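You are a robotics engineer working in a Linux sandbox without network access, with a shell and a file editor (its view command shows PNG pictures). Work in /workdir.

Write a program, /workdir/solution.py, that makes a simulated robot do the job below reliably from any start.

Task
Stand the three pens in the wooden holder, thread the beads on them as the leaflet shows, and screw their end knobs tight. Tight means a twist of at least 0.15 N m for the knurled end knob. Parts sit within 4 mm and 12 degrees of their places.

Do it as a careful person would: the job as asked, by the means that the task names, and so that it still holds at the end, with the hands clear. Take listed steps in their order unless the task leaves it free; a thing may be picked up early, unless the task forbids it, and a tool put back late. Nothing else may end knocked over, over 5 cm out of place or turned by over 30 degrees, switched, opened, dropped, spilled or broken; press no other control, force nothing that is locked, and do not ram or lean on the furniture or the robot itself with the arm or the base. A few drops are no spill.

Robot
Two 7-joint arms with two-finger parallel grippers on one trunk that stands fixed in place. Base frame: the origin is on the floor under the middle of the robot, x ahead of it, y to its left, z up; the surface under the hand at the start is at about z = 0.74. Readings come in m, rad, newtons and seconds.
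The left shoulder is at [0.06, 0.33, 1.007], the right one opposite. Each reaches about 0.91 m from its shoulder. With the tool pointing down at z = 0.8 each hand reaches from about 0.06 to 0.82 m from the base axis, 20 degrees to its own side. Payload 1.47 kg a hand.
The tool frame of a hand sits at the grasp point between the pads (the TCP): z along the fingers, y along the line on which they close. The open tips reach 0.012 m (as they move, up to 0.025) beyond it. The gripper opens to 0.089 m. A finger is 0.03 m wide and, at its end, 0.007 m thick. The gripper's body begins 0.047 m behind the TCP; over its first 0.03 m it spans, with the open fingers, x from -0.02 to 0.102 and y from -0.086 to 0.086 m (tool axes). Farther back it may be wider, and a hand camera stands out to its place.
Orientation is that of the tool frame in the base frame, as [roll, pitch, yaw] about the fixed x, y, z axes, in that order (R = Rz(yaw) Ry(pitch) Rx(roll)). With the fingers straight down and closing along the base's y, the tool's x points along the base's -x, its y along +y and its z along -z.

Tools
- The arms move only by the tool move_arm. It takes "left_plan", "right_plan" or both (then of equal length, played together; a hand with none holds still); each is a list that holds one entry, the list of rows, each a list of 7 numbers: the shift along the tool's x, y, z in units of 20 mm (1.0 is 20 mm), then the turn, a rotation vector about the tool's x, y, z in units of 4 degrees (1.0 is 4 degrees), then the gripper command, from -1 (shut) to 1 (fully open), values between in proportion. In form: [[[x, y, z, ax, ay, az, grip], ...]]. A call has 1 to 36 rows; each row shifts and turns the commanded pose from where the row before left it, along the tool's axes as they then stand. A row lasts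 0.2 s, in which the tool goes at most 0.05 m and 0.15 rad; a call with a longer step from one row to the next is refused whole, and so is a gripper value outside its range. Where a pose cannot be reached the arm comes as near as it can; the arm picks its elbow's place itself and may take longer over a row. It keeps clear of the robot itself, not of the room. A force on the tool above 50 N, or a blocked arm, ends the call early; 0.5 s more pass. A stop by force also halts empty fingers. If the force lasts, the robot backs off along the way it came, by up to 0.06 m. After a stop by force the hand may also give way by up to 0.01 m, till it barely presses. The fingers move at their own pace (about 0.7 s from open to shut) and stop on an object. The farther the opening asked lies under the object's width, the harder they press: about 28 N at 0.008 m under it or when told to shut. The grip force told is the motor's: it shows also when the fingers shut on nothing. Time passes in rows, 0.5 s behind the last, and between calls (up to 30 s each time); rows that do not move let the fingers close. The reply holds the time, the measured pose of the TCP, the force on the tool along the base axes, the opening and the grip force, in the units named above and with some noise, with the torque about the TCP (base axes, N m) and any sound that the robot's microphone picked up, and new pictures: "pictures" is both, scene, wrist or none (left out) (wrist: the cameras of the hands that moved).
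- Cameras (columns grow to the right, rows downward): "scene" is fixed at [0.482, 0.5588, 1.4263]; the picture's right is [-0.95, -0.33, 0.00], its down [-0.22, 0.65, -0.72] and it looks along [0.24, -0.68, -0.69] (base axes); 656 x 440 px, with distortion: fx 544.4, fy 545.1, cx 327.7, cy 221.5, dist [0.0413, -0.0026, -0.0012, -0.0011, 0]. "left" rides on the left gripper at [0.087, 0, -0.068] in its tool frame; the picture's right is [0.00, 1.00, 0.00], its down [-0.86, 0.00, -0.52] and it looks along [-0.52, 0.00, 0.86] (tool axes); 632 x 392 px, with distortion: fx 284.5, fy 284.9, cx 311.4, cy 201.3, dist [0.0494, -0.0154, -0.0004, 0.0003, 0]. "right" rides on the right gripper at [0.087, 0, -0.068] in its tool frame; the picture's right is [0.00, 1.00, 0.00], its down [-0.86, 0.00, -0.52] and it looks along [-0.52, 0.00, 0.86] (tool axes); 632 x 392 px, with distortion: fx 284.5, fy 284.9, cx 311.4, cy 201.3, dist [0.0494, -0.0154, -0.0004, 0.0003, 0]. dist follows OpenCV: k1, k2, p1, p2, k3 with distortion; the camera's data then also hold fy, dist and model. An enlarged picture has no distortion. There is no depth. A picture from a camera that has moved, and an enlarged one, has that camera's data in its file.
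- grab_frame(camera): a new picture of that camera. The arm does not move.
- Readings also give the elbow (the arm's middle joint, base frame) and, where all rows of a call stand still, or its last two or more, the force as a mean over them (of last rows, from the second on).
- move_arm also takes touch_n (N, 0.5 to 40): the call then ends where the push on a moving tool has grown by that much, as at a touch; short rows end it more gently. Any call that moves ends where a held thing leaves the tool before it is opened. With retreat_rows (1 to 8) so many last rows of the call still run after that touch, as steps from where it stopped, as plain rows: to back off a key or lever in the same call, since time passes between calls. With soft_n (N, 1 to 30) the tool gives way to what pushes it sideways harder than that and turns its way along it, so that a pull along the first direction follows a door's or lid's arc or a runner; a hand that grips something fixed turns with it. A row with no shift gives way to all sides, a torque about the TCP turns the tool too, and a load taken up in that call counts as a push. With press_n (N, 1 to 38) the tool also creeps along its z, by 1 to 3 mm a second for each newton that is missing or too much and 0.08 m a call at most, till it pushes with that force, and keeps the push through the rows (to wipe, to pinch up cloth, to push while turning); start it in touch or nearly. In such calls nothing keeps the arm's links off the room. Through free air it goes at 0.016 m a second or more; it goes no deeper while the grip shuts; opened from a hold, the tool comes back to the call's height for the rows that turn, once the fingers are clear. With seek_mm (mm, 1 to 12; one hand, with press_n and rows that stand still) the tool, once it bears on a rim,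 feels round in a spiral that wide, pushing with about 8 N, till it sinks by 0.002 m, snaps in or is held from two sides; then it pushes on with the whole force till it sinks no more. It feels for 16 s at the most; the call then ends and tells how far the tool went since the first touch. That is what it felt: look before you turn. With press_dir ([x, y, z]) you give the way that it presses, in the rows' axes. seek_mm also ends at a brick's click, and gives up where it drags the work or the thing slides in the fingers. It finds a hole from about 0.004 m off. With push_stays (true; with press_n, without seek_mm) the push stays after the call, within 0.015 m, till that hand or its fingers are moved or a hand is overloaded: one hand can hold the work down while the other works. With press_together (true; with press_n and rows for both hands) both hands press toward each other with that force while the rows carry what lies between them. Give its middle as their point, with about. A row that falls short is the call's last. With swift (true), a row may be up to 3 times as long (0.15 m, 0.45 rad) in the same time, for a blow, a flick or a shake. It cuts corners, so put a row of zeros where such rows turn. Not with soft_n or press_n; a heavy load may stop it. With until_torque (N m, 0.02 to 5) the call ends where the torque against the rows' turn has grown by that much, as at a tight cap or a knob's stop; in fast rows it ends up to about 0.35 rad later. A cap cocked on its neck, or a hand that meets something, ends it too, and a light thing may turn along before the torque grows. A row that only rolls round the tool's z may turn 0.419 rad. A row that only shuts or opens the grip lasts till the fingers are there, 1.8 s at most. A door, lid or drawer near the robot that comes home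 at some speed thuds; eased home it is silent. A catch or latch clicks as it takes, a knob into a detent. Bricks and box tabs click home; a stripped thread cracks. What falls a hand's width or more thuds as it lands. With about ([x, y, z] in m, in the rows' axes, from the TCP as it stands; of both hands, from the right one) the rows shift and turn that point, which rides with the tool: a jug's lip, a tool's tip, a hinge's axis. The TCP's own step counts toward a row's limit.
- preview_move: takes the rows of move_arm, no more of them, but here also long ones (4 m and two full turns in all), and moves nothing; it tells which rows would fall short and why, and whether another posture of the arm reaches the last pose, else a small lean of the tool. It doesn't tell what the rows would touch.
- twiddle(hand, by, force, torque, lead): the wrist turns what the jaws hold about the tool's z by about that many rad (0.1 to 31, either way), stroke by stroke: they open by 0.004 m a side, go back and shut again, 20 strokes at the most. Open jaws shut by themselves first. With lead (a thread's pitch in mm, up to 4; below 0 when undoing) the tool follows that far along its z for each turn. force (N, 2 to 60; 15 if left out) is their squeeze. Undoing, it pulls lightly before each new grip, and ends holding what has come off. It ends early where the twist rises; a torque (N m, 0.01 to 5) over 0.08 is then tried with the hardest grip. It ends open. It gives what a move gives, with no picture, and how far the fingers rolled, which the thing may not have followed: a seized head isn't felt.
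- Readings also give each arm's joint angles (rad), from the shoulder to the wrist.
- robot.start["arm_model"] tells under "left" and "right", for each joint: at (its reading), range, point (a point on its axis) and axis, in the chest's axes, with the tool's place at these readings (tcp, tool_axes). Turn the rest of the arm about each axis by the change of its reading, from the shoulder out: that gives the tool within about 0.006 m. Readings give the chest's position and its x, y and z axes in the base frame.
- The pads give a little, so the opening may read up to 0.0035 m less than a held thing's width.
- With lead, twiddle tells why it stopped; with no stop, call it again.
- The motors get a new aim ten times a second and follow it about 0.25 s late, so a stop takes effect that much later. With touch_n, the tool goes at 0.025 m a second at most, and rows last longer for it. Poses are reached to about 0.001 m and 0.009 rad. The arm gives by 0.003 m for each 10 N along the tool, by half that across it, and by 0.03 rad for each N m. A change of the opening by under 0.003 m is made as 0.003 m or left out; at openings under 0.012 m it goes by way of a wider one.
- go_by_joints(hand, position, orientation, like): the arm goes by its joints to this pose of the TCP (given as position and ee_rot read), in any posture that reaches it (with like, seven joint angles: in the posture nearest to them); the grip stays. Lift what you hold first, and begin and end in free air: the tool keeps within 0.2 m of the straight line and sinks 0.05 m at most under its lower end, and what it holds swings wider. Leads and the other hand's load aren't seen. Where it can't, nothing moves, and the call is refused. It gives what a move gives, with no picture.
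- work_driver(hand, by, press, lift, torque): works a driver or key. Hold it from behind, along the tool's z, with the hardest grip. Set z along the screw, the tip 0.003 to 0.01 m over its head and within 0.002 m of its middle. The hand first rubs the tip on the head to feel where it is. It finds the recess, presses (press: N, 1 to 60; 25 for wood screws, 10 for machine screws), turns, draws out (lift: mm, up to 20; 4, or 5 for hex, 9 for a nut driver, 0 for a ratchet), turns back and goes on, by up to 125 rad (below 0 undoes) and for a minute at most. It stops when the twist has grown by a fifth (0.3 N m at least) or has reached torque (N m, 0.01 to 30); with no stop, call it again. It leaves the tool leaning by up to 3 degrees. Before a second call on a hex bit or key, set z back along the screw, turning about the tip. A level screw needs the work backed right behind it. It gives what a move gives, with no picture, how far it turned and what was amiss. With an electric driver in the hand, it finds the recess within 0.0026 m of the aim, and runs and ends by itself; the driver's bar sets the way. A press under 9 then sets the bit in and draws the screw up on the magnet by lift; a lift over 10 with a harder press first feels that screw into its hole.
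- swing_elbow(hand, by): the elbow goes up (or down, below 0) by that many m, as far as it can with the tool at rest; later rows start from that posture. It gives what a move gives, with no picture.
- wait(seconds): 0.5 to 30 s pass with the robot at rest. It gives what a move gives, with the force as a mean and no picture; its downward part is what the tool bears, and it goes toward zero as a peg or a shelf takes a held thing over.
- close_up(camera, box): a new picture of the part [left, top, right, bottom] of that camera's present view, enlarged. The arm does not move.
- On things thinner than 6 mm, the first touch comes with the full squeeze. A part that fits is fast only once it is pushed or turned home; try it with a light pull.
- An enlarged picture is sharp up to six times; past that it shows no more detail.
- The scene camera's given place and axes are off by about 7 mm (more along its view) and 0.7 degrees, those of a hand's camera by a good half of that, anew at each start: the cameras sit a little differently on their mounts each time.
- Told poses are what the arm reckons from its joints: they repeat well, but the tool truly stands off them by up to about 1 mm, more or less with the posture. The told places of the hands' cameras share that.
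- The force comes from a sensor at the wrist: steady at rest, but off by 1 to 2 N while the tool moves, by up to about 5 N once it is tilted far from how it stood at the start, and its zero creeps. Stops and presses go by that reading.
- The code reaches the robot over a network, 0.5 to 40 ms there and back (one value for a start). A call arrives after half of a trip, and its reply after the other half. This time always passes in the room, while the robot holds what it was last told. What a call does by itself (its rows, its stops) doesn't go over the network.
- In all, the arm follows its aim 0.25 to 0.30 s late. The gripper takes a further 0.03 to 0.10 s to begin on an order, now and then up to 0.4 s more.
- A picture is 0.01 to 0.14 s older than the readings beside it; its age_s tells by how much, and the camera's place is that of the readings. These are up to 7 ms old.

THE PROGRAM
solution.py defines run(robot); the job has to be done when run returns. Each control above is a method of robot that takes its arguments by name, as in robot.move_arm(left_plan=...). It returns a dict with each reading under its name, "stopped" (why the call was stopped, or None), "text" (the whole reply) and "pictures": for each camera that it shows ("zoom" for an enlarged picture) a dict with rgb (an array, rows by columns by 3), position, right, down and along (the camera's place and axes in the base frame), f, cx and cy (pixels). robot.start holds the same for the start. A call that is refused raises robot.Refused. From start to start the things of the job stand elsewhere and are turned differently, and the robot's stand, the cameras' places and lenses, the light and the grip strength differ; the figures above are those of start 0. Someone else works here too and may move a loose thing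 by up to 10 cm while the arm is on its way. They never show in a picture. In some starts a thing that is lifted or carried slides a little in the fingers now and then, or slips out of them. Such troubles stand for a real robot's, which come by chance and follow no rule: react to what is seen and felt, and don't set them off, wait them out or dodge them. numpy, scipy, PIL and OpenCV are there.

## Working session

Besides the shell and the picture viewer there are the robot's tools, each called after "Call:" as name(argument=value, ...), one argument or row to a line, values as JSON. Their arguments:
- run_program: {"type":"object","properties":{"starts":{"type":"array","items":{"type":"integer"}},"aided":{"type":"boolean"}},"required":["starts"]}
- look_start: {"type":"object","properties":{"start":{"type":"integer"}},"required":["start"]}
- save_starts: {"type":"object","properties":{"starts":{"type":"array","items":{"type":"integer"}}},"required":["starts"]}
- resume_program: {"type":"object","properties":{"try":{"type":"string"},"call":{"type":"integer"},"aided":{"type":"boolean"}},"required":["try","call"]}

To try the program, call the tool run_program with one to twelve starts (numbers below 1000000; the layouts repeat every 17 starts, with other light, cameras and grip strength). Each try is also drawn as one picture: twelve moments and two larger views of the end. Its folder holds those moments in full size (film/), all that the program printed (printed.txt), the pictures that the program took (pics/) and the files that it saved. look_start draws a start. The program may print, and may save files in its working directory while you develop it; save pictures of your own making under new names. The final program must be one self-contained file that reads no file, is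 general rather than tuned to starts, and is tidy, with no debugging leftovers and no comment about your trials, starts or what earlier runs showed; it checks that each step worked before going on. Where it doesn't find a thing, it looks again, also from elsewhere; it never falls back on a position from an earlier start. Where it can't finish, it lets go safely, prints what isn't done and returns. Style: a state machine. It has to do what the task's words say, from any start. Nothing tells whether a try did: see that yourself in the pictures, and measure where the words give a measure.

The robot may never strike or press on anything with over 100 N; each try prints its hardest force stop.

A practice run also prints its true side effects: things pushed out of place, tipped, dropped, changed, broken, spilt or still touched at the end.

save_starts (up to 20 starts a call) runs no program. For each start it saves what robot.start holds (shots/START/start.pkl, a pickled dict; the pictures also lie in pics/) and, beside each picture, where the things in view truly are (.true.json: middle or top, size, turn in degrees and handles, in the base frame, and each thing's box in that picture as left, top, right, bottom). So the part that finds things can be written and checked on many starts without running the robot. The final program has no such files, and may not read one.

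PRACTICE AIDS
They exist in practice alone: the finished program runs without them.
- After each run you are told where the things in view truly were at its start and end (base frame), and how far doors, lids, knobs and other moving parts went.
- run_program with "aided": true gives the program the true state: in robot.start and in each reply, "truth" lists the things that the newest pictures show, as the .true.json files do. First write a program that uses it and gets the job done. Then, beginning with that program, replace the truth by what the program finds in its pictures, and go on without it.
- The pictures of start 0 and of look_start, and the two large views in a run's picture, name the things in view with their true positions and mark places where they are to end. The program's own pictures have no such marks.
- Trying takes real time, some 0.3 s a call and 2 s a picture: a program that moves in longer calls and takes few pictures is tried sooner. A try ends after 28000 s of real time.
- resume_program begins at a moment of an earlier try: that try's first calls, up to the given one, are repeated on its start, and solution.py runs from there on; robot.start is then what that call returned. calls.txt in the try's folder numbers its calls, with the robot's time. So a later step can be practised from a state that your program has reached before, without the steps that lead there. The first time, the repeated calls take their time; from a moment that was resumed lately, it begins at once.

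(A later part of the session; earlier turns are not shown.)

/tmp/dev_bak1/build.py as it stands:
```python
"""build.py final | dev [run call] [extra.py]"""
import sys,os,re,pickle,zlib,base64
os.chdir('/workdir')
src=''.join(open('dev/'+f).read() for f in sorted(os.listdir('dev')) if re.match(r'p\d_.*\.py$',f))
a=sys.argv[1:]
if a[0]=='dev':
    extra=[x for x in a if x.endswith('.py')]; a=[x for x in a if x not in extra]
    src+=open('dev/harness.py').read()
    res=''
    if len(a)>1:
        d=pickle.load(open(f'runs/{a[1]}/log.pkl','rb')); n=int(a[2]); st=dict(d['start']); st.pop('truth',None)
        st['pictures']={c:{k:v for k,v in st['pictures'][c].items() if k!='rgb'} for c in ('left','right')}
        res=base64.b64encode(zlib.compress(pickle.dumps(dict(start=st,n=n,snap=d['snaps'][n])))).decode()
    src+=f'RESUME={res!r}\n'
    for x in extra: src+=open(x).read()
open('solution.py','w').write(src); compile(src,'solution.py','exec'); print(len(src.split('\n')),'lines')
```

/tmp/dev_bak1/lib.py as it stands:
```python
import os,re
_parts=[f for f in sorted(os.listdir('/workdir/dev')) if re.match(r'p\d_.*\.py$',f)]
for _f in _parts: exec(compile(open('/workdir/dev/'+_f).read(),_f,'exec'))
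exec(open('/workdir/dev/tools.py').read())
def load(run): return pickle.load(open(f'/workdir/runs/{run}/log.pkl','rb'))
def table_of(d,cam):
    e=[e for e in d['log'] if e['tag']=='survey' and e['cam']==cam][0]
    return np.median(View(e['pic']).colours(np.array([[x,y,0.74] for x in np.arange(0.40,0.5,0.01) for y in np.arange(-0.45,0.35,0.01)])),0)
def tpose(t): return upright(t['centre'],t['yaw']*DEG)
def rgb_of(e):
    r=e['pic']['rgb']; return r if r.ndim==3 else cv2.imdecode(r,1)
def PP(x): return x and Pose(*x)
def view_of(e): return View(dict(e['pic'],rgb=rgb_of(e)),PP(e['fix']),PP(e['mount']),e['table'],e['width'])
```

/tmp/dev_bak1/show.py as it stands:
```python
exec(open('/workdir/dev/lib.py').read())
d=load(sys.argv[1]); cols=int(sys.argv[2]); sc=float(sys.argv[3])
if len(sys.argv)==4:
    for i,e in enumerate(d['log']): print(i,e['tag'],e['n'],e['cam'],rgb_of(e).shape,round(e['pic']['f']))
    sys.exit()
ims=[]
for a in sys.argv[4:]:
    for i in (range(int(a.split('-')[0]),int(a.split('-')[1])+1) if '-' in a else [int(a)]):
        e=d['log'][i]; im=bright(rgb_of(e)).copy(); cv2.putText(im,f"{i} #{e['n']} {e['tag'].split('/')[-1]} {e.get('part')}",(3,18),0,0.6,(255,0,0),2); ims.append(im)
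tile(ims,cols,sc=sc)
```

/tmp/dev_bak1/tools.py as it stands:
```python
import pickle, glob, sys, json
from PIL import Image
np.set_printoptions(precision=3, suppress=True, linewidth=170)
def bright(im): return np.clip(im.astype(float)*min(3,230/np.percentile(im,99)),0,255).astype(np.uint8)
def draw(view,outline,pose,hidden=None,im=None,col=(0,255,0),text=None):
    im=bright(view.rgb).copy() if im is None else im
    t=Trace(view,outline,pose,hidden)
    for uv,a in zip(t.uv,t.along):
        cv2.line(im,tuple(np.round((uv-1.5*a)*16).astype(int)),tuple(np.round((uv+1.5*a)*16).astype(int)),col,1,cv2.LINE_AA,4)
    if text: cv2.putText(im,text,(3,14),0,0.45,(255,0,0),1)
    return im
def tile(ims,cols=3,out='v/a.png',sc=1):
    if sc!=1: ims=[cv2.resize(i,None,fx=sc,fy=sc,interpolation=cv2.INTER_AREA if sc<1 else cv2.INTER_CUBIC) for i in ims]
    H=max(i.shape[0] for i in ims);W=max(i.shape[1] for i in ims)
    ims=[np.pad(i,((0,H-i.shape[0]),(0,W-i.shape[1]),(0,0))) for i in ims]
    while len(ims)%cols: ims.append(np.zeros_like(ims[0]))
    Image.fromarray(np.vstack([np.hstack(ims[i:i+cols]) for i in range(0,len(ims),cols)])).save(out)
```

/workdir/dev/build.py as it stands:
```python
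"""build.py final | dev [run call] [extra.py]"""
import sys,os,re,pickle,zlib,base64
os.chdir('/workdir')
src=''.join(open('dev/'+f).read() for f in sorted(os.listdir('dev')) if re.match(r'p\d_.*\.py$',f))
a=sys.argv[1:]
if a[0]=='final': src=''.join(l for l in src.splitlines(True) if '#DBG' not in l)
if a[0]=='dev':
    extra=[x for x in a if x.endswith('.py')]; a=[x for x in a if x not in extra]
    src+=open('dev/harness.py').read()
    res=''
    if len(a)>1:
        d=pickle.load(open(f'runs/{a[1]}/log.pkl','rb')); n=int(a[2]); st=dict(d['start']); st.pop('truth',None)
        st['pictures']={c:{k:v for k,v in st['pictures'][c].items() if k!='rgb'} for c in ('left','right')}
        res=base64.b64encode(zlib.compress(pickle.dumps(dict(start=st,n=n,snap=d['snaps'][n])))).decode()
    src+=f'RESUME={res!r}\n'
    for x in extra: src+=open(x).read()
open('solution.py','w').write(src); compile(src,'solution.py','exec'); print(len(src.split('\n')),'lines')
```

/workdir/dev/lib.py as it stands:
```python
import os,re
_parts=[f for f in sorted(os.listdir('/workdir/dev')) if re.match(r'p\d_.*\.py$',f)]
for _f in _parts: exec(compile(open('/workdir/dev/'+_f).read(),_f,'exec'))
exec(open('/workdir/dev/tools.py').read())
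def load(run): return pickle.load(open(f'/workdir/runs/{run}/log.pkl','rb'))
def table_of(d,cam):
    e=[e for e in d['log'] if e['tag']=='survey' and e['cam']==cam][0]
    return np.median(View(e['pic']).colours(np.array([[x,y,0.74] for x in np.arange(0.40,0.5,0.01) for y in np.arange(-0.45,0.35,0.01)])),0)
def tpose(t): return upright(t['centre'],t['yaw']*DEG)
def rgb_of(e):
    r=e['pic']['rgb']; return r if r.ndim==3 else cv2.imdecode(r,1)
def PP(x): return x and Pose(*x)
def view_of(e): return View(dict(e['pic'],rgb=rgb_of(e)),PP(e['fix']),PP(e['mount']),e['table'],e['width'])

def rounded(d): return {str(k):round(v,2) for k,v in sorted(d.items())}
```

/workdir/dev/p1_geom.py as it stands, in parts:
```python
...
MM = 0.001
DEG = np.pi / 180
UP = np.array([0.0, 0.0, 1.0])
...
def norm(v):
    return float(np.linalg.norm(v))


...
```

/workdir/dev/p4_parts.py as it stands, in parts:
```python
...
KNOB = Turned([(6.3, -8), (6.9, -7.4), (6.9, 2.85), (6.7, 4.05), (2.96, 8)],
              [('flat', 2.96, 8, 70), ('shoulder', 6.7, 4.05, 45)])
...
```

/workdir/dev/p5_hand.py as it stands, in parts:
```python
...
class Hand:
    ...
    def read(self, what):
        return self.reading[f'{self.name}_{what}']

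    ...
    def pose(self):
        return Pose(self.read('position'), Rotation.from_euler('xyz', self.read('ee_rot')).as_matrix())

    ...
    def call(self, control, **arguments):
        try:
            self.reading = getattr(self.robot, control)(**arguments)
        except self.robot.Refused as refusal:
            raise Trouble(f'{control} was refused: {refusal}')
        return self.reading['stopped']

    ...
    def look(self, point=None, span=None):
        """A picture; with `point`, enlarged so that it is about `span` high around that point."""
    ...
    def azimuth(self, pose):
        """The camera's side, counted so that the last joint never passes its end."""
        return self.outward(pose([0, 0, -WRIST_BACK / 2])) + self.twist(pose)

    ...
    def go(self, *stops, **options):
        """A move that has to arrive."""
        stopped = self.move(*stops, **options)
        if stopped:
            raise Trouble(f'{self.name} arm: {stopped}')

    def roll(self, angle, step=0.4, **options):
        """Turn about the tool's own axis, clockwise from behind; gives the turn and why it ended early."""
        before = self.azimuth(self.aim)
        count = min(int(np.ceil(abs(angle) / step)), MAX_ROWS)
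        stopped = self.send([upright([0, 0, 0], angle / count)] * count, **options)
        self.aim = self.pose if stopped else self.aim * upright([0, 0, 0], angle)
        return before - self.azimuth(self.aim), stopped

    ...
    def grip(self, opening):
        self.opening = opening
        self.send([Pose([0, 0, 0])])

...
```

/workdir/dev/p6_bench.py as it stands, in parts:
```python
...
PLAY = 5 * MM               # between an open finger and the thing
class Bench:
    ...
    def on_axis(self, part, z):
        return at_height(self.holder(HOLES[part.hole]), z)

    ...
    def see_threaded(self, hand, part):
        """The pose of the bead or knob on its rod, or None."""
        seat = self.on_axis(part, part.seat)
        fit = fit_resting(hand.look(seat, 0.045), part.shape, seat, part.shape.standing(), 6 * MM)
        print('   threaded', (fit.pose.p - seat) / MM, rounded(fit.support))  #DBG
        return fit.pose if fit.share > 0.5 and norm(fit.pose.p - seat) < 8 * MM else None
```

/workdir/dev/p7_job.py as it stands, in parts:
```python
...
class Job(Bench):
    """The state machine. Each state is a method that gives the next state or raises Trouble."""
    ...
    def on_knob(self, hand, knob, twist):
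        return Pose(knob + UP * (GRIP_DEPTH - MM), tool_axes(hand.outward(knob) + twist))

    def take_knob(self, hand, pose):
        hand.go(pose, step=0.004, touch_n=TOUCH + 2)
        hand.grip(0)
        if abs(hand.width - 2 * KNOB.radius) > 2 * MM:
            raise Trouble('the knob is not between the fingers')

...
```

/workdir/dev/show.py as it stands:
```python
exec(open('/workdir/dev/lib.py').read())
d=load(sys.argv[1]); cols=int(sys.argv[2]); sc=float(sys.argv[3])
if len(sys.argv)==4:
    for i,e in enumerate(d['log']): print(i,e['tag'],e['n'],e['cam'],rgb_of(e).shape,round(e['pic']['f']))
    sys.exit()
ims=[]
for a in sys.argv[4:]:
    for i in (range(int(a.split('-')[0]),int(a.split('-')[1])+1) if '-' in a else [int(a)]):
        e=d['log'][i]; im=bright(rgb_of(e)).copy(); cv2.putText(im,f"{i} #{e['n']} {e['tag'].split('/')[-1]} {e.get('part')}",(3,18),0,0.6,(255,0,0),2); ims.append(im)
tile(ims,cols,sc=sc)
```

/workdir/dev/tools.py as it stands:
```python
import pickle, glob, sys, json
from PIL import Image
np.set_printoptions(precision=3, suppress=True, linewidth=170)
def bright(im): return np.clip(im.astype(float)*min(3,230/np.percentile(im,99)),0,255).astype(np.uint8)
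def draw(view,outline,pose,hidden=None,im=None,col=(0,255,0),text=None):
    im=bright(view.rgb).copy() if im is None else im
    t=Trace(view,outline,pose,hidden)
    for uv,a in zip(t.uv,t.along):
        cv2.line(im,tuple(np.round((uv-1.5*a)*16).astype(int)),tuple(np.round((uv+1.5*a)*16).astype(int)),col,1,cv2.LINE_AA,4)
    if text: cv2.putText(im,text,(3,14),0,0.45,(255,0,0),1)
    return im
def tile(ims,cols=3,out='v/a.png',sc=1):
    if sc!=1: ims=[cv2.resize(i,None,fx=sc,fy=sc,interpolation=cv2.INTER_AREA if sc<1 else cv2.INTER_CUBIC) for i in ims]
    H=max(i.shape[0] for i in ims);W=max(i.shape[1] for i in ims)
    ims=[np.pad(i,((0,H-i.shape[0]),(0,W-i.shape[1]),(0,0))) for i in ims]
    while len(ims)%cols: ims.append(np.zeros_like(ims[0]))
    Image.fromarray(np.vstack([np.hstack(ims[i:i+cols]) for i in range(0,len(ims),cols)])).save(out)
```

```bash
cd /workdir && for r in 014 015 016; do echo "-- $r"; grep -i -B1 -A3 "twiddle" runs/${r}_start4/printed.txt | cut -c1-420 | tail -14; done; python dev/show.py 022_start4 3 0.75 140 143 144 145 146 164
```

```text
-- 014
   held [-0.479  0.02  17.962] [-0.324 -0.111 -0.014] [ 0.019 -0.034 -0.999] {'flat': 0.88, 'shoulder': 0.63, 'rim': 0.81} 0.0139
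twiddle [ 0.325 -0.801 -4.349] az 116.0 F [0.5, -0.4, -0.1] T [0.04, 0.07, 0.01] w 0.0216 0.0 t 460.9 None
['fingers rolled: 3.002', 'strokes: 2']
   held [ 0.43   0.735 17.117] [ 0.909  0.715 -0.844] [ 0.045  0.025 -0.999] {'flat': 0.88, 'shoulder': 0.56, 'rim': 0.65} 0.0216
twiddle [-0.375 -1.901 -4.549] az 123.8 F [0.6, 0.0, 0.3] T [-0.02, 0.09, 0.0] w 0.0221 0.0 t 482.7 None
['fingers rolled: 3.002', 'strokes: 3']
   held [-2.455  0.434 17.33 ] [-2.885 -0.301  0.213] [ 0.025  0.018 -1.   ] {'flat': 0.85, 'shoulder': 0.51, 'rim': 0.65} 0.0221
twiddle [ 0.125 -1.501 -5.049] az 132.0 F [0.7, -0.1, 0.2] T [0.0, 0.11, 0.0] w 0.0221 0.1 t 503.6 None
['fingers rolled: 3.002', 'strokes: 3']
   held [-1.278  0.242 16.901] [ 1.177 -0.192 -0.429] [ 0.035  0.02  -0.999] {'flat': 0.82, 'shoulder': 0.46, 'rim': 0.66} 0.0221
margins {'left': (0.31, 'q7', 312, 'screw_knob'), 'right': (0.72, 'q4', 299, '')}
-- 015
touch [ 0.947 -0.533 -2.939] az 30.9 F [0.4, -0.2, 0.9] T [-0.05, 0.14, 0.01] w 0.0137 27.7 t 446.1 stopped in row 9 (left hand): the force on the tool changed by as much as was asked; the commanded pose now lies on the row's line, as far along as the tool got
twiddle [ 0.647  2.067 -4.539] az -224.5 F [0.9, -0.1, 0.2] T [0.0, 0.12, 0.01] w 0.0216 0.1 t 507.9 None
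['fingers rolled: 20.595', 'strokes: 7'] ['stopped', 'text', 'fingers rolled', 'strokes', 'truth', 'pictures']
n(state and getattr(job,state.__name__))
         ~~~~~~~^^^^^^^^^^^^^^^^^^^^^^^^^^^^^^^^^^^^^^^
-- 016
['fingers rolled: 20.595', 'strokes: 7']
     {'name': 'wooden pen holder', 'centre': [0.419, 0.021, 0.761], 'yaw': 28.0, 'tilt': 0, 'foot_top_z': [0.74, 0.782]}
     {'name': 'knurled end knob', 'centre': [0.371, -0.008, 0.89], 'yaw': 55.0, 'tilt': 2, 'foot_top_z': [0.881, 0.898]}
   held [-3.973  0.672 17.803] [-3.565  0.469 -0.241] [ 0.013  0.009 -1.   ] {'rim': 0.57, 'shoulder': 0.48, 'flat': 0.85} 0.0216
twiddle [-2.113  2.257 -7.851] az -184.9 F [0.8, 0.2, 0.1] T [-0.05, 0.12, 0.0] w 0.0221 0.1 t 564.6 None
['fingers rolled: 14.992', 'strokes: 6']
     {'name': 'wooden pen holder', 'centre': [0.419, 0.021, 0.761], 'yaw': 28.0, 'tilt': 0, 'foot_top_z': [0.74, 0.782]}
     {'name': 'knurled end knob', 'centre': [0.368, -0.006, 0.888], 'yaw': -79.0, 'tilt': 1, 'foot_top_z': [0.88, 0.896]}
   held [-2.438  0.299 17.057] [ 1.535 -0.374 -0.747] [ 0.018  0.014 -1.   ] {'rim': 0.63, 'shoulder': 0.44, 'flat': 0.86} 0.0221
   [call 312 twiddle stopped: it turns too hard, or the strokes slip, at about 0.14 N m]
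twiddle [-1.813  2.557 -7.951] az -177.4 F [1.1, 0.0, 0.5] T [-0.02, 0.17, 0.0] w 0.0216 0.1 t 589.6 it turns too hard, or the strokes slip, at about 0.14 N m
['fingers rolled: 2.793', 'strokes: 3', 'stopped: it turns too hard, or the strokes slip, at about 0.14 N m']
     {'name': 'wooden pen holder', 'centre': [0.419, 0.021, 0.761], 'yaw': 28.0, 'tilt': 0, 'foot_top_z': [0.74, 0.782]}
     {'name': 'knurled end knob', 'centre': [0.37, -0.006, 0.888], 'yaw': 96.0, 'tilt': 0, 'foot_top_z': [0.88, 0.896]}
```

View /workdir/v/a.png

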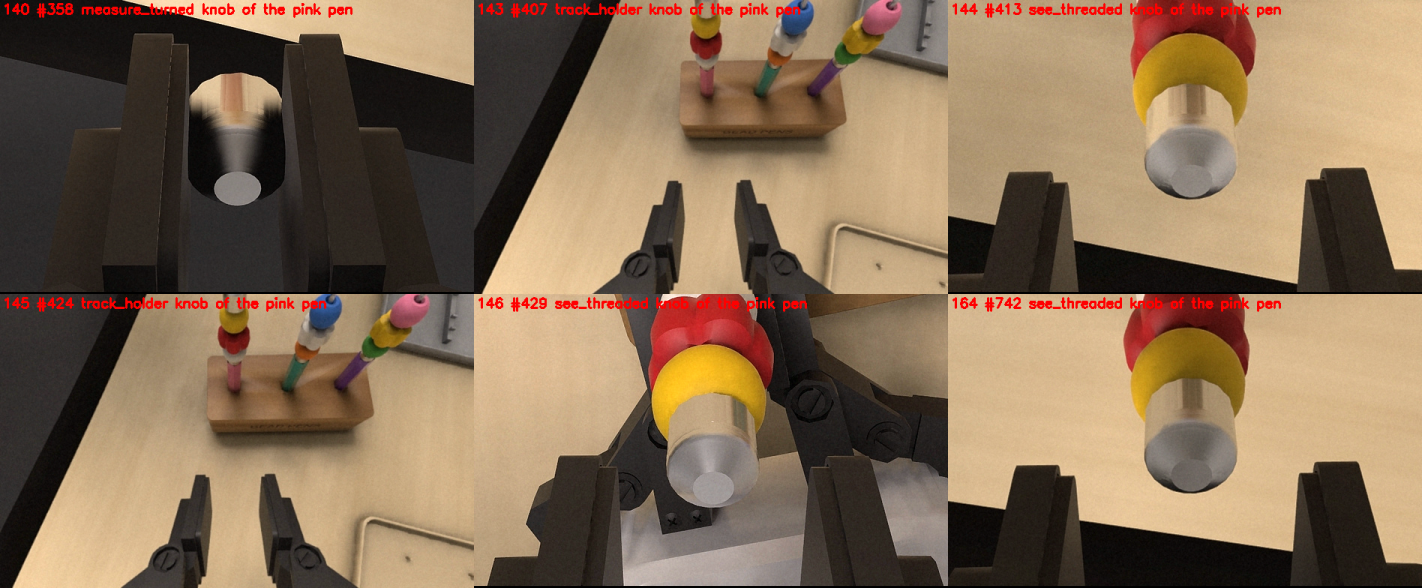

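```bash
cd /workdir && cat > dev/x1.py <<'E'
def tighten_knob(self):
    turner,keeper,part=self.left,self.right,self.part
    for h in self.hands: h.aim=h.pose
    keeper.opening=0; turner.opening=2*(KNOB.radius+PLAY); self.hand=turner
    def tr():
        r=turner.robot.grab_frame(camera='left'); t=r.get('truth') or []
        ax=self.on_axis(part,0)
        return [(x['name'][:4],x['yaw']) for x in t if norm(np.array(x['centre'][:2])-ax[:2])<0.012]
    def rep(tag,pic=True):
        r=turner.reading
        _print(tag,'az',round(turner.azimuth(turner.pose)/DEG,1),'T',r['left_ft_torque'][2],r['right_ft_torque'][2],'F',r['left_contact_force'],'w',r['left_grip_width'],r['right_grip_width'],r['left_grasp_force'],tr() if pic else '')
    knob=self.see_threaded(turner,part)
    ray=knob.p-(turner.pose*turner.mount*turner.fix).p
    knob=knob.p+ray*(part.seat-knob.p[2])/ray[2]
    self.take_knob(turner,self.on_knob(turner,knob,140*DEG)); rep('grip')
    for i in range(14):
        turner.roll(12*DEG,0.11); rep('A')
    turner.call('wait',seconds=3); rep('wait')
    turner.grip(2*(KNOB.radius+PLAY)); rep('open')
Job.tighten_knob=tighten_knob
E
python dev/build.py dev 022_start4 421 dev/x1.py
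```

```text
1933 lines
```

Call:
resume_program(
  try="022_start4",
  call=429,
  aided=true,
)

```text
start 4: the program ran to its end; ended at 653 s after 37 calls; force stops 0; side effects: beading pen pink is still touched; picture: runs/023_start4/film.png
truly, at the start (base frame, m): wooden pen holder middle [0.662, 0.021, 0.761], turned 88.0 degrees; pink bead pen middle [0.65, 0.226, 0.758], turned -2.0 degrees; white round bead middle [0.637, -0.208, 0.752], turned -89.0 degrees; red flower bead middle [0.575, -0.118, 0.752], turned -89.0 degrees; yellow round bead middle [0.697, -0.253, 0.752], turned -89.0 degrees; teal bead pen middle [0.648, 0.17, 0.758], turned -2.0 degrees; orange round bead middle [0.577, -0.255, 0.752], turned -89.0 degrees; white flower bead middle [0.696, -0.162, 0.752], turned -89.0 degrees; blue round bead middle [0.635, -0.116, 0.752], turned -89.0 degrees; purple bead pen middle [0.652, 0.282, 0.758], turned -2.0 degrees; green round bead middle [0.576, -0.163, 0.752], turned -89.0 degrees; yellow flower bead middle [0.637, -0.255, 0.752], turned -89.0 degrees; pink round bead middle [0.695, -0.115, 0.752], turned -89.0 degrees; knurled end knob middle [0.55, 0.286, 0.752], turned 88.0 degrees; knurled end knob middle [0.548, 0.23, 0.752], turned 88.0 degrees; knurled end knob middle [0.546, 0.174, 0.752], turned 88.0 degrees
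truly, at the end (base frame, m): wooden pen holder middle [0.414, 0.018, 0.761], turned 16.0 degrees; pink bead pen middle [0.36, 0.002, 0.816], turned -104.0 degrees; white round bead middle [0.36, 0.002, 0.84], turned -36.0 degrees; red flower bead middle [0.36, 0.001, 0.856], turned -4.0 degrees; yellow round bead middle [0.36, 0.001, 0.872], turned -20.0 degrees; teal bead pen middle [0.414, 0.019, 0.816], turned -104.0 degrees; orange round bead middle [0.414, 0.02, 0.84], turned -46.0 degrees; white flower bead middle [0.415, 0.02, 0.856], turned -2.0 degrees; blue round bead middle [0.414, 0.021, 0.872], turned -173.0 degrees; purple bead pen middle [0.467, 0.034, 0.816], turned -104.0 degrees; green round bead middle [0.467, 0.035, 0.84], turned -52.0 degrees; yellow flower bead middle [0.467, 0.034, 0.856], turned -38.0 degrees; pink round bead middle [0.467, 0.034, 0.872], turned -173.0 degrees; knurled end knob middle [0.36, 0.001, 0.888], turned 83.0 degrees; knurled end knob middle [0.548, 0.23, 0.752], turned 88.0 degrees; knurled end knob middle [0.546, 0.174, 0.752], turned 88.0 degrees
rip az 92.6 T 0.0 -0.15 F [1.4, 0.3, 0.2] w 0.0137 0.012 27.6 [('pink', -103.0), ('whit', -34.0), ('red ', -1.0), ('yell', -16.0), ('knur', 117.0)]
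A az 80.6 T 0.09 -0.24 F [1.5, 0.4, 0.4] w 0.0137 0.012 28.1 [('pink', -103.0), ('whit', -35.0), ('red ', -2.0), ('yell', -16.0), ('knur', 106.0)]
A az 68.8 T 0.09 -0.23 F [0.9, -0.1, 0.4] w 0.0137 0.012 28.4 [('pink', -103.0), ('whit', -35.0), ('red ', -2.0), ('yell', -16.0), ('knur', 104.0)]
A az 56.9 T 0.1 -0.3 F [1.0, 0.0, 0.2] w 0.0137 0.012 28.0 [('pink', -104.0), ('whit', -35.0), ('red ', -2.0), ('yell', -17.0), ('knur', 99.0)]
A az 44.8 T 0.11 -0.29 F [0.7, 0.2, -0.1] w 0.0139 0.012 27.5 [('pink', -104.0), ('whit', -35.0), ('red ', -2.0), ('yell', -17.0), ('knur', 97.0)]
A az 32.7 T 0.1 -0.28 F [1.9, -0.7, -0.1] w 0.0139 0.012 28.1 [('pink', -104.0), ('whit', -35.0), ('red ', -3.0), ('yell', -17.0), ('knur', 91.0)]
A az 20.7 T 0.11 -0.28 F [1.3, -0.3, 0.1] w 0.0139 0.012 27.5 [('pink', -104.0), ('whit', -35.0), ('red ', -3.0), ('yell', -18.0), ('knur', 87.0)]
A az 8.6 T 0.1 -0.25 F [1.4, 0.1, -0.4] w 0.0137 0.012 27.8 [('pink', -104.0), ('whit', -35.0), ('red ', -3.0), ('yell', -18.0), ('knur', 87.0)]
A az -3.5 T 0.11 -0.3 F [1.0, -0.2, 0.3] w 0.0139 0.012 27.1 [('pink', -104.0), ('whit', -35.0), ('red ', -3.0), ('yell', -18.0), ('knur', 87.0)]
A az -15.2 T 0.12 -0.34 F [1.2, -0.3, 0.0] w 0.0137 0.012 28.0 [('pink', -104.0), ('whit', -36.0), ('red ', -3.0), ('yell', -18.0), ('knur', 86.0)]
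A az -27.4 T 0.11 -0.3 F [1.2, 0.3, 0.3] w 0.0139 0.012 28.2 [('pink', -104.0), ('whit', -36.0), ('red ', -4.0), ('yell', -19.0), ('knur', 85.0)]
A az -39.5 T 0.09 -0.23 F [1.1, 0.1, 0.3] w 0.0137 0.012 27.5 [('pink', -104.0), ('whit', -36.0), ('red ', -4.0), ('yell', -19.0), ('knur', 85.0)]
A az -51.5 T 0.12 -0.34 F [1.4, -0.3, -0.1] w 0.0137 0.012 27.9 [('pink', -104.0), ('whit', -36.0), ('red ', -4.0), ('yell', -19.0), ('knur', 84.0)]
A az -63.0 T 0.1 -0.28 F [0.8, 0.5, 0.3] w 0.0137 0.012 27.7 [('pink', -104.0), ('whit', -36.0), ('red ', -4.0), ('yell', -19.0), ('knur', 84.0)]
A az -75.5 T 0.12 -0.29 F [1.3, 0.0, 0.3] w 0.0137 0.012 27.8 [('pink', -104.0), ('whit', -36.0), ('red ', -4.0), ('yell', -20.0), ('knur', 83.0)]
wait az -75.6 T 0.02 -0.24 F [1.3, -0.2, 0.2] w 0.0137 0.012 27.6 [('pink', -104.0), ('whit', -36.0), ('red ', -4.0), ('yell', -20.0), ('knur', 83.0)]
open az -75.6 T 0.0 -0.18 F [1.1, 0.1, 0.0] w 0.024 0.012 0.1 [('pink', -104.0), ('whit', -36.0), ('red ', -4.0), ('yell', -20.0), ('knur', 83.0)]
```

```bash
cd /workdir && cat > dev/x1.py <<'E'
def tighten_knob(self):
    turner,keeper,part=self.left,self.right,self.part
    for h in self.hands: h.aim=h.pose
    keeper.opening=0; turner.opening=O=2*(KNOB.radius+PLAY); self.hand=turner
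    def tr():
        r=turner.robot.grab_frame(camera='left'); t=r.get('truth') or []
        ax=self.on_axis(part,0)
        return [int(x['yaw']) for x in t if norm(np.array(x['centre'][:2])-ax[:2])<0.012 and x['name'][:4] in('pink','knur')]
    knob=self.see_threaded(turner,part)
    ray=knob.p-(turner.pose*turner.mount*turner.fix).p
    knob=knob.p+ray*(part.seat-knob.p[2])/ray[2]
    def trial(T,step,ang=40,dz=0):
        self.take_knob(turner,self.on_knob(turner,knob+UP*dz*MM,140*DEG))
        a,st=turner.roll(ang*DEG,step,until_torque=T); r=turner.reading
        t=(r['left_ft_torque'][2],r['left_grip_width'],r['left_contact_force'][2]); turner.grip(O)
        _print('T',T,'step',step,'dz',dz,'turned',round(a/DEG),'STOP' if st else '-',t,tr()); turner.roll(-a)
    _print(tr())
    for T in (0.06,0.09,0.12,0.14,0.16,0.18): trial(T,0.03)
    for T in (0.16,0.18,0.2): trial(T,0.12,90)
    for T in (0.16,0.18,0.2,0.22,0.25): trial(T,0.4,180)
    for dz in (-1.5,-3,2,4):
        trial(0.2,0.4,180,dz)
Job.tighten_knob=tighten_knob
E
python dev/build.py dev 022_start4 421 dev/x1.py
```

```text
1936 lines
```

Call:
resume_program(
  try="022_start4",
  call=429,
  aided=true,
)

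```text
start 4: the program ran to its end; ended at 772 s after 111 calls; force stops 0; side effects: beading pen pink is still touched; picture: runs/024_start4/film.png
truly, at the start (base frame, m): wooden pen holder middle [0.662, 0.021, 0.761], turned 88.0 degrees; pink bead pen middle [0.65, 0.226, 0.758], turned -2.0 degrees; white round bead middle [0.637, -0.208, 0.752], turned -89.0 degrees; red flower bead middle [0.575, -0.118, 0.752], turned -89.0 degrees; yellow round bead middle [0.697, -0.253, 0.752], turned -89.0 degrees; teal bead pen middle [0.648, 0.17, 0.758], turned -2.0 degrees; orange round bead middle [0.577, -0.255, 0.752], turned -89.0 degrees; white flower bead middle [0.696, -0.162, 0.752], turned -89.0 degrees; blue round bead middle [0.635, -0.116, 0.752], turned -89.0 degrees; purple bead pen middle [0.652, 0.282, 0.758], turned -2.0 degrees; green round bead middle [0.576, -0.163, 0.752], turned -89.0 degrees; yellow flower bead middle [0.637, -0.255, 0.752], turned -89.0 degrees; pink round bead middle [0.695, -0.115, 0.752], turned -89.0 degrees; knurled end knob middle [0.55, 0.286, 0.752], turned 88.0 degrees; knurled end knob middle [0.548, 0.23, 0.752], turned 88.0 degrees; knurled end knob middle [0.546, 0.174, 0.752], turned 88.0 degrees
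truly, at the end (base frame, m): wooden pen holder middle [0.414, 0.018, 0.761], turned 16.0 degrees; pink bead pen middle [0.361, 0.002, 0.816], turned -106.0 degrees; white round bead middle [0.361, 0.002, 0.84], turned -41.0 degrees; red flower bead middle [0.361, 0.0, 0.856], turned -18.0 degrees; yellow round bead middle [0.361, 0.001, 0.872], turned -37.0 degrees; teal bead pen middle [0.415, 0.019, 0.816], turned -104.0 degrees; orange round bead middle [0.416, 0.02, 0.84], turned -46.0 degrees; white flower bead middle [0.416, 0.02, 0.856], turned -2.0 degrees; blue round bead middle [0.416, 0.021, 0.872], turned -173.0 degrees; purple bead pen middle [0.468, 0.034, 0.816], turned -104.0 degrees; green round bead middle [0.467, 0.035, 0.84], turned -52.0 degrees; yellow flower bead middle [0.468, 0.034, 0.856], turned -38.0 degrees; pink round bead middle [0.467, 0.034, 0.872], turned -173.0 degrees; knurled end knob middle [0.361, 0.001, 0.888], turned -161.0 degrees; knurled end knob middle [0.548, 0.23, 0.752], turned 88.0 degrees; knurled end knob middle [0.546, 0.174, 0.752], turned 88.0 degrees
[-103, 117]
T 0.06 step 0.03 dz 0 turned 0 STOP (-0.05, 0.0137, 0.0) [-103, 116]
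T 0.09 step 0.03 dz 0 turned 3 STOP (-0.07, 0.0137, 0.2) [-103, 113]
T 0.12 step 0.03 dz 0 turned 11 STOP (-0.09, 0.0137, 0.1) [-104, 103]
T 0.14 step 0.03 dz 0 turned 7 STOP (-0.09, 0.0137, 0.3) [-104, 95]
T 0.16 step 0.03 dz 0 turned 40 - (0.1, 0.0139, 0.0) [-104, 89]
T 0.18 step 0.03 dz 0 turned 40 - (0.07, 0.0137, 0.3) [-105, 86]
T 0.16 step 0.12 dz 0 turned 23 STOP (-0.05, 0.0137, 0.2) [-105, 85]
T 0.18 step 0.12 dz 0 turned 90 - (0.08, 0.0137, 0.4) [-105, 83]
T 0.2 step 0.12 dz 0 turned 90 - (0.07, 0.0137, 0.3) [-105, 81]
T 0.16 step 0.4 dz 0 turned 21 STOP (-0.09, 0.0137, -0.3) [-105, 85]
T 0.18 step 0.4 dz 0 turned 28 STOP (-0.04, 0.0137, 0.0) [-106, 79]
T 0.2 step 0.4 dz 0 turned 180 - (0.09, 0.0137, -0.1) [-106, 75]
T 0.22 step 0.4 dz 0 turned 180 - (0.04, 0.0137, 0.1) [-106, 73]
T 0.25 step 0.4 dz 0 turned 180 - (0.07, 0.0137, -0.2) [-106, 72]
T 0.2 step 0.4 dz -1.5 turned 180 - (0.03, 0.0139, -0.3) [-106, 3]
T 0.2 step 0.4 dz -3 turned 180 - (0.12, 0.0137, 0.4) [-106, -161]
T 0.2 step 0.4 dz 2 turned 180 - (0.09, 0.0139, 0.0) [-106, -161]
T 0.2 step 0.4 dz 4 turned 180 - (0.13, 0.0139, 0.1) [-106, -161]
```

```bash
cd /workdir && cat > dev/x1.py <<'E'
def tighten_knob(self):
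    turner,keeper,part=self.left,self.right,self.part
    for h in self.hands: h.aim=h.pose
    keeper.opening=0; turner.opening=O=2*(KNOB.radius+PLAY); self.hand=turner
    def tr():
        r=turner.robot.grab_frame(camera='left'); t=r.get('truth') or []
        ax=self.on_axis(part,0)
        return [int(x['yaw']) for x in t if norm(np.array(x['centre'][:2])-ax[:2])<0.012 and x['name'][:4] in('pink','knur','yell','red ')]
    knob=self.see_threaded(turner,part)
    ray=knob.p-(turner.pose*turner.mount*turner.fix).p
    knob=knob.p+ray*(part.seat-knob.p[2])/ray[2]
    def trial(T,step,ang=40,dz=0,pic=False):
        self.take_knob(turner,self.on_knob(turner,knob+UP*dz*MM,140*DEG if ang>0 else 0))
        r=turner.reading; t0=(r['left_ft_torque'][2],r['left_contact_force'][2],round((turner.pose.p[2]-part.seat)/MM,1))
        if pic: turner.look(knob,0.04); keeper.look(knob,0.05)
        a,st=turner.roll(ang*DEG,step,until_torque=T); r=turner.reading
        t=(r['left_ft_torque'][2],r['left_grip_width'],r['left_contact_force'][2]); turner.grip(O)
        _print('T',T,'step',step,'dz',dz,t0,'turned',round(a/DEG),'STOP' if st else '-',t,tr()); turner.roll(-a)
    _print(tr())
    for T in (0.09,0.12,0.14,0.16,0.18,0.2): trial(T,0.04,60,-3,T==0.09)
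    for T in (0.16,0.18,0.2): trial(T,0.12,60,-3)
    for T in (0.1,0.14,0.17): trial(T,0.06,-40,0,T==0.1)
    for T in (0.1,0.14,0.17): trial(T,0.06,-40,-3)
Job.tighten_knob=tighten_knob
E
python dev/build.py dev 022_start4 421 dev/x1.py
```

```text
1937 lines
```

Call:
resume_program(
  try="022_start4",
  call=429,
  aided=true,
)

```text
start 4: the program ran to its end; ended at 775 s after 97 calls; force stops 0; side effects: beading pen pink is still touched; picture: runs/025_start4/film.png
truly, at the start (base frame, m): wooden pen holder middle [0.662, 0.021, 0.761], turned 88.0 degrees; pink bead pen middle [0.65, 0.226, 0.758], turned -2.0 degrees; white round bead middle [0.637, -0.208, 0.752], turned -89.0 degrees; red flower bead middle [0.575, -0.118, 0.752], turned -89.0 degrees; yellow round bead middle [0.697, -0.253, 0.752], turned -89.0 degrees; teal bead pen middle [0.648, 0.17, 0.758], turned -2.0 degrees; orange round bead middle [0.577, -0.255, 0.752], turned -89.0 degrees; white flower bead middle [0.696, -0.162, 0.752], turned -89.0 degrees; blue round bead middle [0.635, -0.116, 0.752], turned -89.0 degrees; purple bead pen middle [0.652, 0.282, 0.758], turned -2.0 degrees; green round bead middle [0.576, -0.163, 0.752], turned -89.0 degrees; yellow flower bead middle [0.637, -0.255, 0.752], turned -89.0 degrees; pink round bead middle [0.695, -0.115, 0.752], turned -89.0 degrees; knurled end knob middle [0.55, 0.286, 0.752], turned 88.0 degrees; knurled end knob middle [0.548, 0.23, 0.752], turned 88.0 degrees; knurled end knob middle [0.546, 0.174, 0.752], turned 88.0 degrees
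truly, at the end (base frame, m): wooden pen holder middle [0.413, 0.018, 0.761], turned 16.0 degrees; pink bead pen middle [0.359, 0.002, 0.816], turned -104.0 degrees; white round bead middle [0.36, 0.001, 0.84], turned -43.0 degrees; red flower bead middle [0.36, 0.0, 0.856], turned -56.0 degrees; yellow round bead middle [0.359, 0.001, 0.872], turned -72.0 degrees; teal bead pen middle [0.414, 0.019, 0.816], turned -104.0 degrees; orange round bead middle [0.415, 0.02, 0.84], turned -46.0 degrees; white flower bead middle [0.416, 0.02, 0.856], turned -2.0 degrees; blue round bead middle [0.415, 0.021, 0.872], turned -173.0 degrees; purple bead pen middle [0.466, 0.034, 0.816], turned -104.0 degrees; green round bead middle [0.466, 0.034, 0.84], turned -52.0 degrees; yellow flower bead middle [0.466, 0.034, 0.856], turned -38.0 degrees; pink round bead middle [0.466, 0.033, 0.872], turned -173.0 degrees; knurled end knob middle [0.359, 0.001, 0.888], turned -100.0 degrees; knurled end knob middle [0.548, 0.23, 0.752], turned 88.0 degrees; knurled end knob middle [0.546, 0.174, 0.752], turned 88.0 degrees
[-103, -1, -16, 117]
T 0.09 step 0.04 dz -3 (0.01, 0.4, np.float64(14.2)) turned 60 - (0.02, 0.0137, 0.3) [-104, -11, -26, 58]
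T 0.12 step 0.04 dz -3 (0.0, 1.3, np.float64(14.3)) turned 60 - (0.05, 0.0137, 0.0) [-104, -20, -35, -2]
T 0.14 step 0.04 dz -3 (0.0, 0.3, np.float64(14.2)) turned 60 - (0.05, 0.0137, 0.8) [-104, -35, -49, -60]
T 0.16 step 0.04 dz -3 (0.0, 0.2, np.float64(14.3)) turned 60 - (0.06, 0.0137, 0.4) [-104, -46, -61, -112]
T 0.18 step 0.04 dz -3 (0.0, 0.2, np.float64(14.3)) turned 60 - (0.05, 0.0137, 0.2) [-104, -58, -75, -158]
T 0.2 step 0.04 dz -3 (0.01, -0.2, np.float64(13.9)) turned 60 - (0.13, 0.0137, 0.3) [-105, -69, -86, -178]
T 0.16 step 0.12 dz -3 (0.0, -0.3, np.float64(13.9)) turned 16 STOP (-0.03, 0.0137, 0.4) [-105, -69, -86, -177]
T 0.18 step 0.12 dz -3 (-0.02, -0.2, np.float64(14.1)) turned 60 - (0.14, 0.0137, 0.3) [-105, -70, -87, -178]
T 0.2 step 0.12 dz -3 (0.01, -0.2, np.float64(14.1)) turned 60 - (0.14, 0.0137, -0.2) [-105, -70, -87, -178]
T 0.1 step 0.06 dz 0 (-0.01, 0.0, np.float64(16.0)) turned -1 STOP (0.08, 0.0137, 0.2) [-105, -70, -87, -178]
T 0.14 step 0.06 dz 0 (0.03, -0.2, np.float64(16.9)) turned -17 STOP (0.07, 0.0137, -0.3) [-104, -70, -87, -177]
T 0.17 step 0.06 dz 0 (0.02, -0.1, np.float64(17.0)) turned -40 - (-0.08, 0.0137, 0.0) [-104, -69, -86, -176]
T 0.1 step 0.06 dz -3 (0.02, 0.0, np.float64(13.6)) turned -1 STOP (0.07, 0.0137, 0.4) [-104, -69, -86, -175]
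T 0.14 step 0.06 dz -3 (0.01, 0.0, np.float64(13.7)) turned -40 - (-0.06, 0.0137, 0.1) [-104, -62, -78, -140]
T 0.17 step 0.06 dz -3 (-0.01, 0.0, np.float64(14.1)) turned -40 - (-0.05, 0.0137, 0.2) [-104, -56, -72, -100]
```

```bash
cd /workdir; python dev/show.py 025_start4 3 0.6 | grep -v " 284$"; python - <<'E'
exec(open('/workdir/dev/lib.py').read())
d=load('025_start4'); ims=[bright(rgb_of(e)) for e in d['log'] if e['pic']['f']>300]
tile(ims[1:5],2,sc=1.1)
E
```

```text
0 tighten_knob/see_threaded 423 left (389, 632, 3) 1264
2 tighten_knob/trial 427 left (389, 632, 3) 1140
3 tighten_knob/trial 428 right (389, 632, 3) 509
13 tighten_knob/trial 483 left (389, 632, 3) 1164
14 tighten_knob/trial 484 right (389, 632, 3) 509
```

View /workdir/v/a.png

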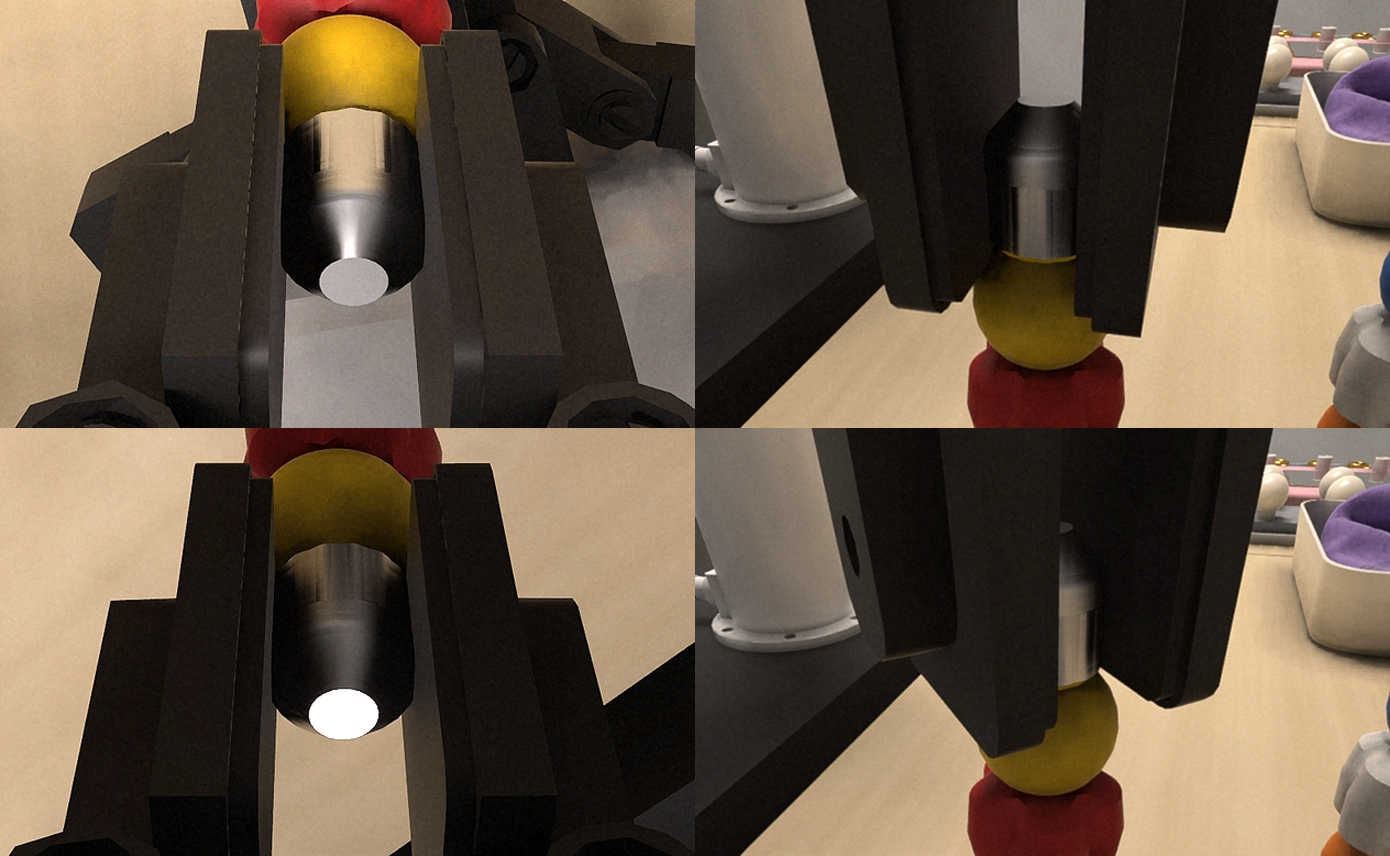

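```bash
cd /workdir; grep -il "sound\|crack" runs/02[345]_start4/dbg.txt; cat > dev/x1.py <<'E'
def tighten_knob(self):
    turner,keeper,part=self.left,self.right,self.part
    for h in self.hands: h.aim=h.pose
    keeper.opening=0; turner.opening=O=0.028; self.hand=turner
    def tr():
        r=turner.robot.grab_frame(camera='left'); t=r.get('truth') or []
        ax=self.on_axis(part,0)
        return [int(x['yaw']) for x in t if norm(np.array(x['centre'][:2])-ax[:2])<0.012 and x['name'][:4] in('pink','knur','yell','red ')]
    knob=self.see_threaded(turner,part)
    ray=knob.p-(turner.pose*turner.mount*turner.fix).p
    knob=knob.p+ray*(part.seat-knob.p[2])/ray[2]
    def trial(T,step,ang=40,dz=0,tag=''):
        turner.go(self.on_knob(turner,knob+UP*dz*MM,140*DEG if ang>0 else 60*DEG),step=0.004); turner.grip(0)
        a,st=turner.roll(ang*DEG,step,until_torque=T); r=turner.reading
        t=(r['left_ft_torque'][2],r['left_grip_width']); turner.grip(O)
        _print(tag,'T',T,'step',step,'dz',dz,'turned',round(a/DEG),'STOP' if st else '-',t,tr())
    trial(0.5,0.4,150,1,'tight'); trial(0.5,0.4,150,1,'tight')
    for T in (0.03,0.06): trial(T,0.06,30,-13,'bead')
    trial(0.12,0.06,30,1,'knob'); trial(0.12,0.06,-20,1,'undo')
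    trial(0.5,0.12,100,-3,'deep')
    for T in (0.03,0.06): trial(T,0.06,30,-13,'bead')
    trial(0.1,0.06,30,1,'knob'); trial(0.14,0.06,30,1,'knob'); trial(0.1,0.06,-20,1,'undo'); trial(0.5,0.4,-100,1,'undo')
    trial(0.5,0.2,200,-3,'deep'); trial(0.5,0.2,100,-3,'deep')
    for T in (0.03,0.06,0.1): trial(T,0.06,30,-13,'bead')
    trial(0.5,0.4,-100,1,'undo')
    _print(turner.reading['text'][-900:])
Job.tighten_knob=tighten_knob
E
python dev/build.py dev 022_start4 421 dev/x1.py
```

```text
1940 lines
```

Call:
resume_program(
  try="022_start4",
  call=429,
  aided=true,
)

```text
start 4: the program ran to its end; ended at 750 s after 97 calls; force stops 0; side effects: beading pen pink is still touched; picture: runs/026_start4/film.png
truly, at the start (base frame, m): wooden pen holder middle [0.662, 0.021, 0.761], turned 88.0 degrees; pink bead pen middle [0.65, 0.226, 0.758], turned -2.0 degrees; white round bead middle [0.637, -0.208, 0.752], turned -89.0 degrees; red flower bead middle [0.575, -0.118, 0.752], turned -89.0 degrees; yellow round bead middle [0.697, -0.253, 0.752], turned -89.0 degrees; teal bead pen middle [0.648, 0.17, 0.758], turned -2.0 degrees; orange round bead middle [0.577, -0.255, 0.752], turned -89.0 degrees; white flower bead middle [0.696, -0.162, 0.752], turned -89.0 degrees; blue round bead middle [0.635, -0.116, 0.752], turned -89.0 degrees; purple bead pen middle [0.652, 0.282, 0.758], turned -2.0 degrees; green round bead middle [0.576, -0.163, 0.752], turned -89.0 degrees; yellow flower bead middle [0.637, -0.255, 0.752], turned -89.0 degrees; pink round bead middle [0.695, -0.115, 0.752], turned -89.0 degrees; knurled end knob middle [0.55, 0.286, 0.752], turned 88.0 degrees; knurled end knob middle [0.548, 0.23, 0.752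], turned 88.0 degrees; knurled end knob middle [0.546, 0.174, 0.752], turned 88.0 degrees
truly, at the end (base frame, m): wooden pen holder middle [0.414, 0.018, 0.761], turned 16.0 degrees; pink bead pen middle [0.36, 0.002, 0.816], turned -104.0 degrees; white round bead middle [0.36, 0.002, 0.84], turned -37.0 degrees; red flower bead middle [0.361, 0.001, 0.856], turned -14.0 degrees; yellow round bead middle [0.36, 0.002, 0.872], turned -30.0 degrees; teal bead pen middle [0.415, 0.019, 0.816], turned -104.0 degrees; orange round bead middle [0.415, 0.02, 0.84], turned -46.0 degrees; white flower bead middle [0.416, 0.02, 0.856], turned -2.0 degrees; blue round bead middle [0.416, 0.021, 0.872], turned -173.0 degrees; purple bead pen middle [0.467, 0.034, 0.816], turned -104.0 degrees; green round bead middle [0.466, 0.034, 0.84], turned -52.0 degrees; yellow flower bead middle [0.467, 0.034, 0.856], turned -38.0 degrees; pink round bead middle [0.466, 0.033, 0.872], turned -174.0 degrees; knurled end knob middle [0.36, 0.002, 0.888], turned -176.0 degrees; knurled end knob middle [0.548, 0.23, 0.752], turned 88.0 degrees; knurled end knob middle [0.546, 0.174, 0.752], turned 88.0 degrees
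tight T 0.5 step 0.4 dz 1 turned 150 - (0.09, 0.0139) [-104, -2, -17, 79]
tight T 0.5 step 0.4 dz 1 turned 150 - (0.1, 0.0139) [-104, -3, -17, 76]
bead T 0.03 step 0.06 dz -13 turned 0 STOP (-0.03, 0.0192) [-104, -3, -18, 76]
bead T 0.06 step 0.06 dz -13 turned 0 STOP (-0.04, 0.0192) [-104, -3, -18, 75]
knob T 0.12 step 0.06 dz 1 turned 9 STOP (-0.07, 0.0137) [-104, -3, -18, 75]
undo T 0.12 step 0.06 dz 1 turned -11 STOP (0.05, 0.0139) [-104, -3, -18, 76]
deep T 0.5 step 0.12 dz -3 turned 100 - (0.04, 0.0137) [-104, -7, -22, -22]
bead T 0.03 step 0.06 dz -13 turned 1 STOP (-0.05, 0.0192) [-104, -7, -22, -22]
bead T 0.06 step 0.06 dz -13 turned 0 STOP (-0.05, 0.0192) [-104, -8, -23, -23]
knob T 0.1 step 0.06 dz 1 turned 1 STOP (-0.09, 0.0137) [-105, -8, -24, -23]
knob T 0.14 step 0.06 dz 1 turned 30 - (0.1, 0.0137) [-105, -8, -24, -23]
undo T 0.1 step 0.06 dz 1 turned -1 STOP (0.11, 0.0137) [-105, -8, -24, -23]
undo T 0.5 step 0.4 dz 1 turned -100 - (-0.1, 0.0139) [-104, -8, -23, -22]
deep T 0.5 step 0.2 dz -3 turned 200 - (0.12, 0.0139) [-104, -14, -30, -177]
deep T 0.5 step 0.2 dz -3 turned 100 - (0.12, 0.0137) [-105, -14, -30, -177]
bead T 0.03 step 0.06 dz -13 turned 0 STOP (-0.06, 0.0187) [-105, -15, -30, -177]
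bead T 0.06 step 0.06 dz -13 turned 1 STOP (-0.05, 0.0187) [-105, -15, -30, -177]
bead T 0.1 step 0.06 dz -13 turned 0 STOP (-0.06, 0.0187) [-105, -15, -31, -177]
undo T 0.5 step 0.4 dz 1 turned -100 - (-0.12, 0.0139) [-104, -14, -30, -176]
04, -0.0001, 0.9068]
left_ee_rot: [3.14, 0.0, 1.958]
left_contact_force: [1.1, -0.1, -0.2]
left_mean force: [1.49, -0.1, -0.28]
left_ft_torque: [0.0, 0.15, 0.0]
left_grip_width: 0.0281
left_grasp_force: 0.0
left_joint angles: [-0.935, -1.173, 1.349, 2.129, 1.117, 1.534, 1.998]
left_elbow: [-0.056, 0.086, 1.131]
right_position: [0.3643, -0.0105, 0.8147]
right_ee_rot: [-3.142, -1.428, 1.845]
right_contact_force: [-1.2, -0.6, 1.8]
right_mean force: [-1.52, -0.44, 1.86]
right_ft_torque: [-0.3, -0.12, -0.19]
right_grip_width: 0.012
right_grasp_force: 28.2
right_joint angles: [2.583, -0.754, -2.321, 2.363, 1.213, 0.972, -2.787]
right_elbow: [0.273, -0.4171, 1.1959]
left joints allow a turn about the tool's z of: [6.283, -0.698]
chest position: [-0.0, -0.0001, 1.0069]
chest axes: [[1.0, 0.0, 0.0], [0.0, 1.0, 0.0], [0.0, 0.0, 1.0]]
hardest press of base, trunk or arm so far: 38 N
stops so far: 1
```

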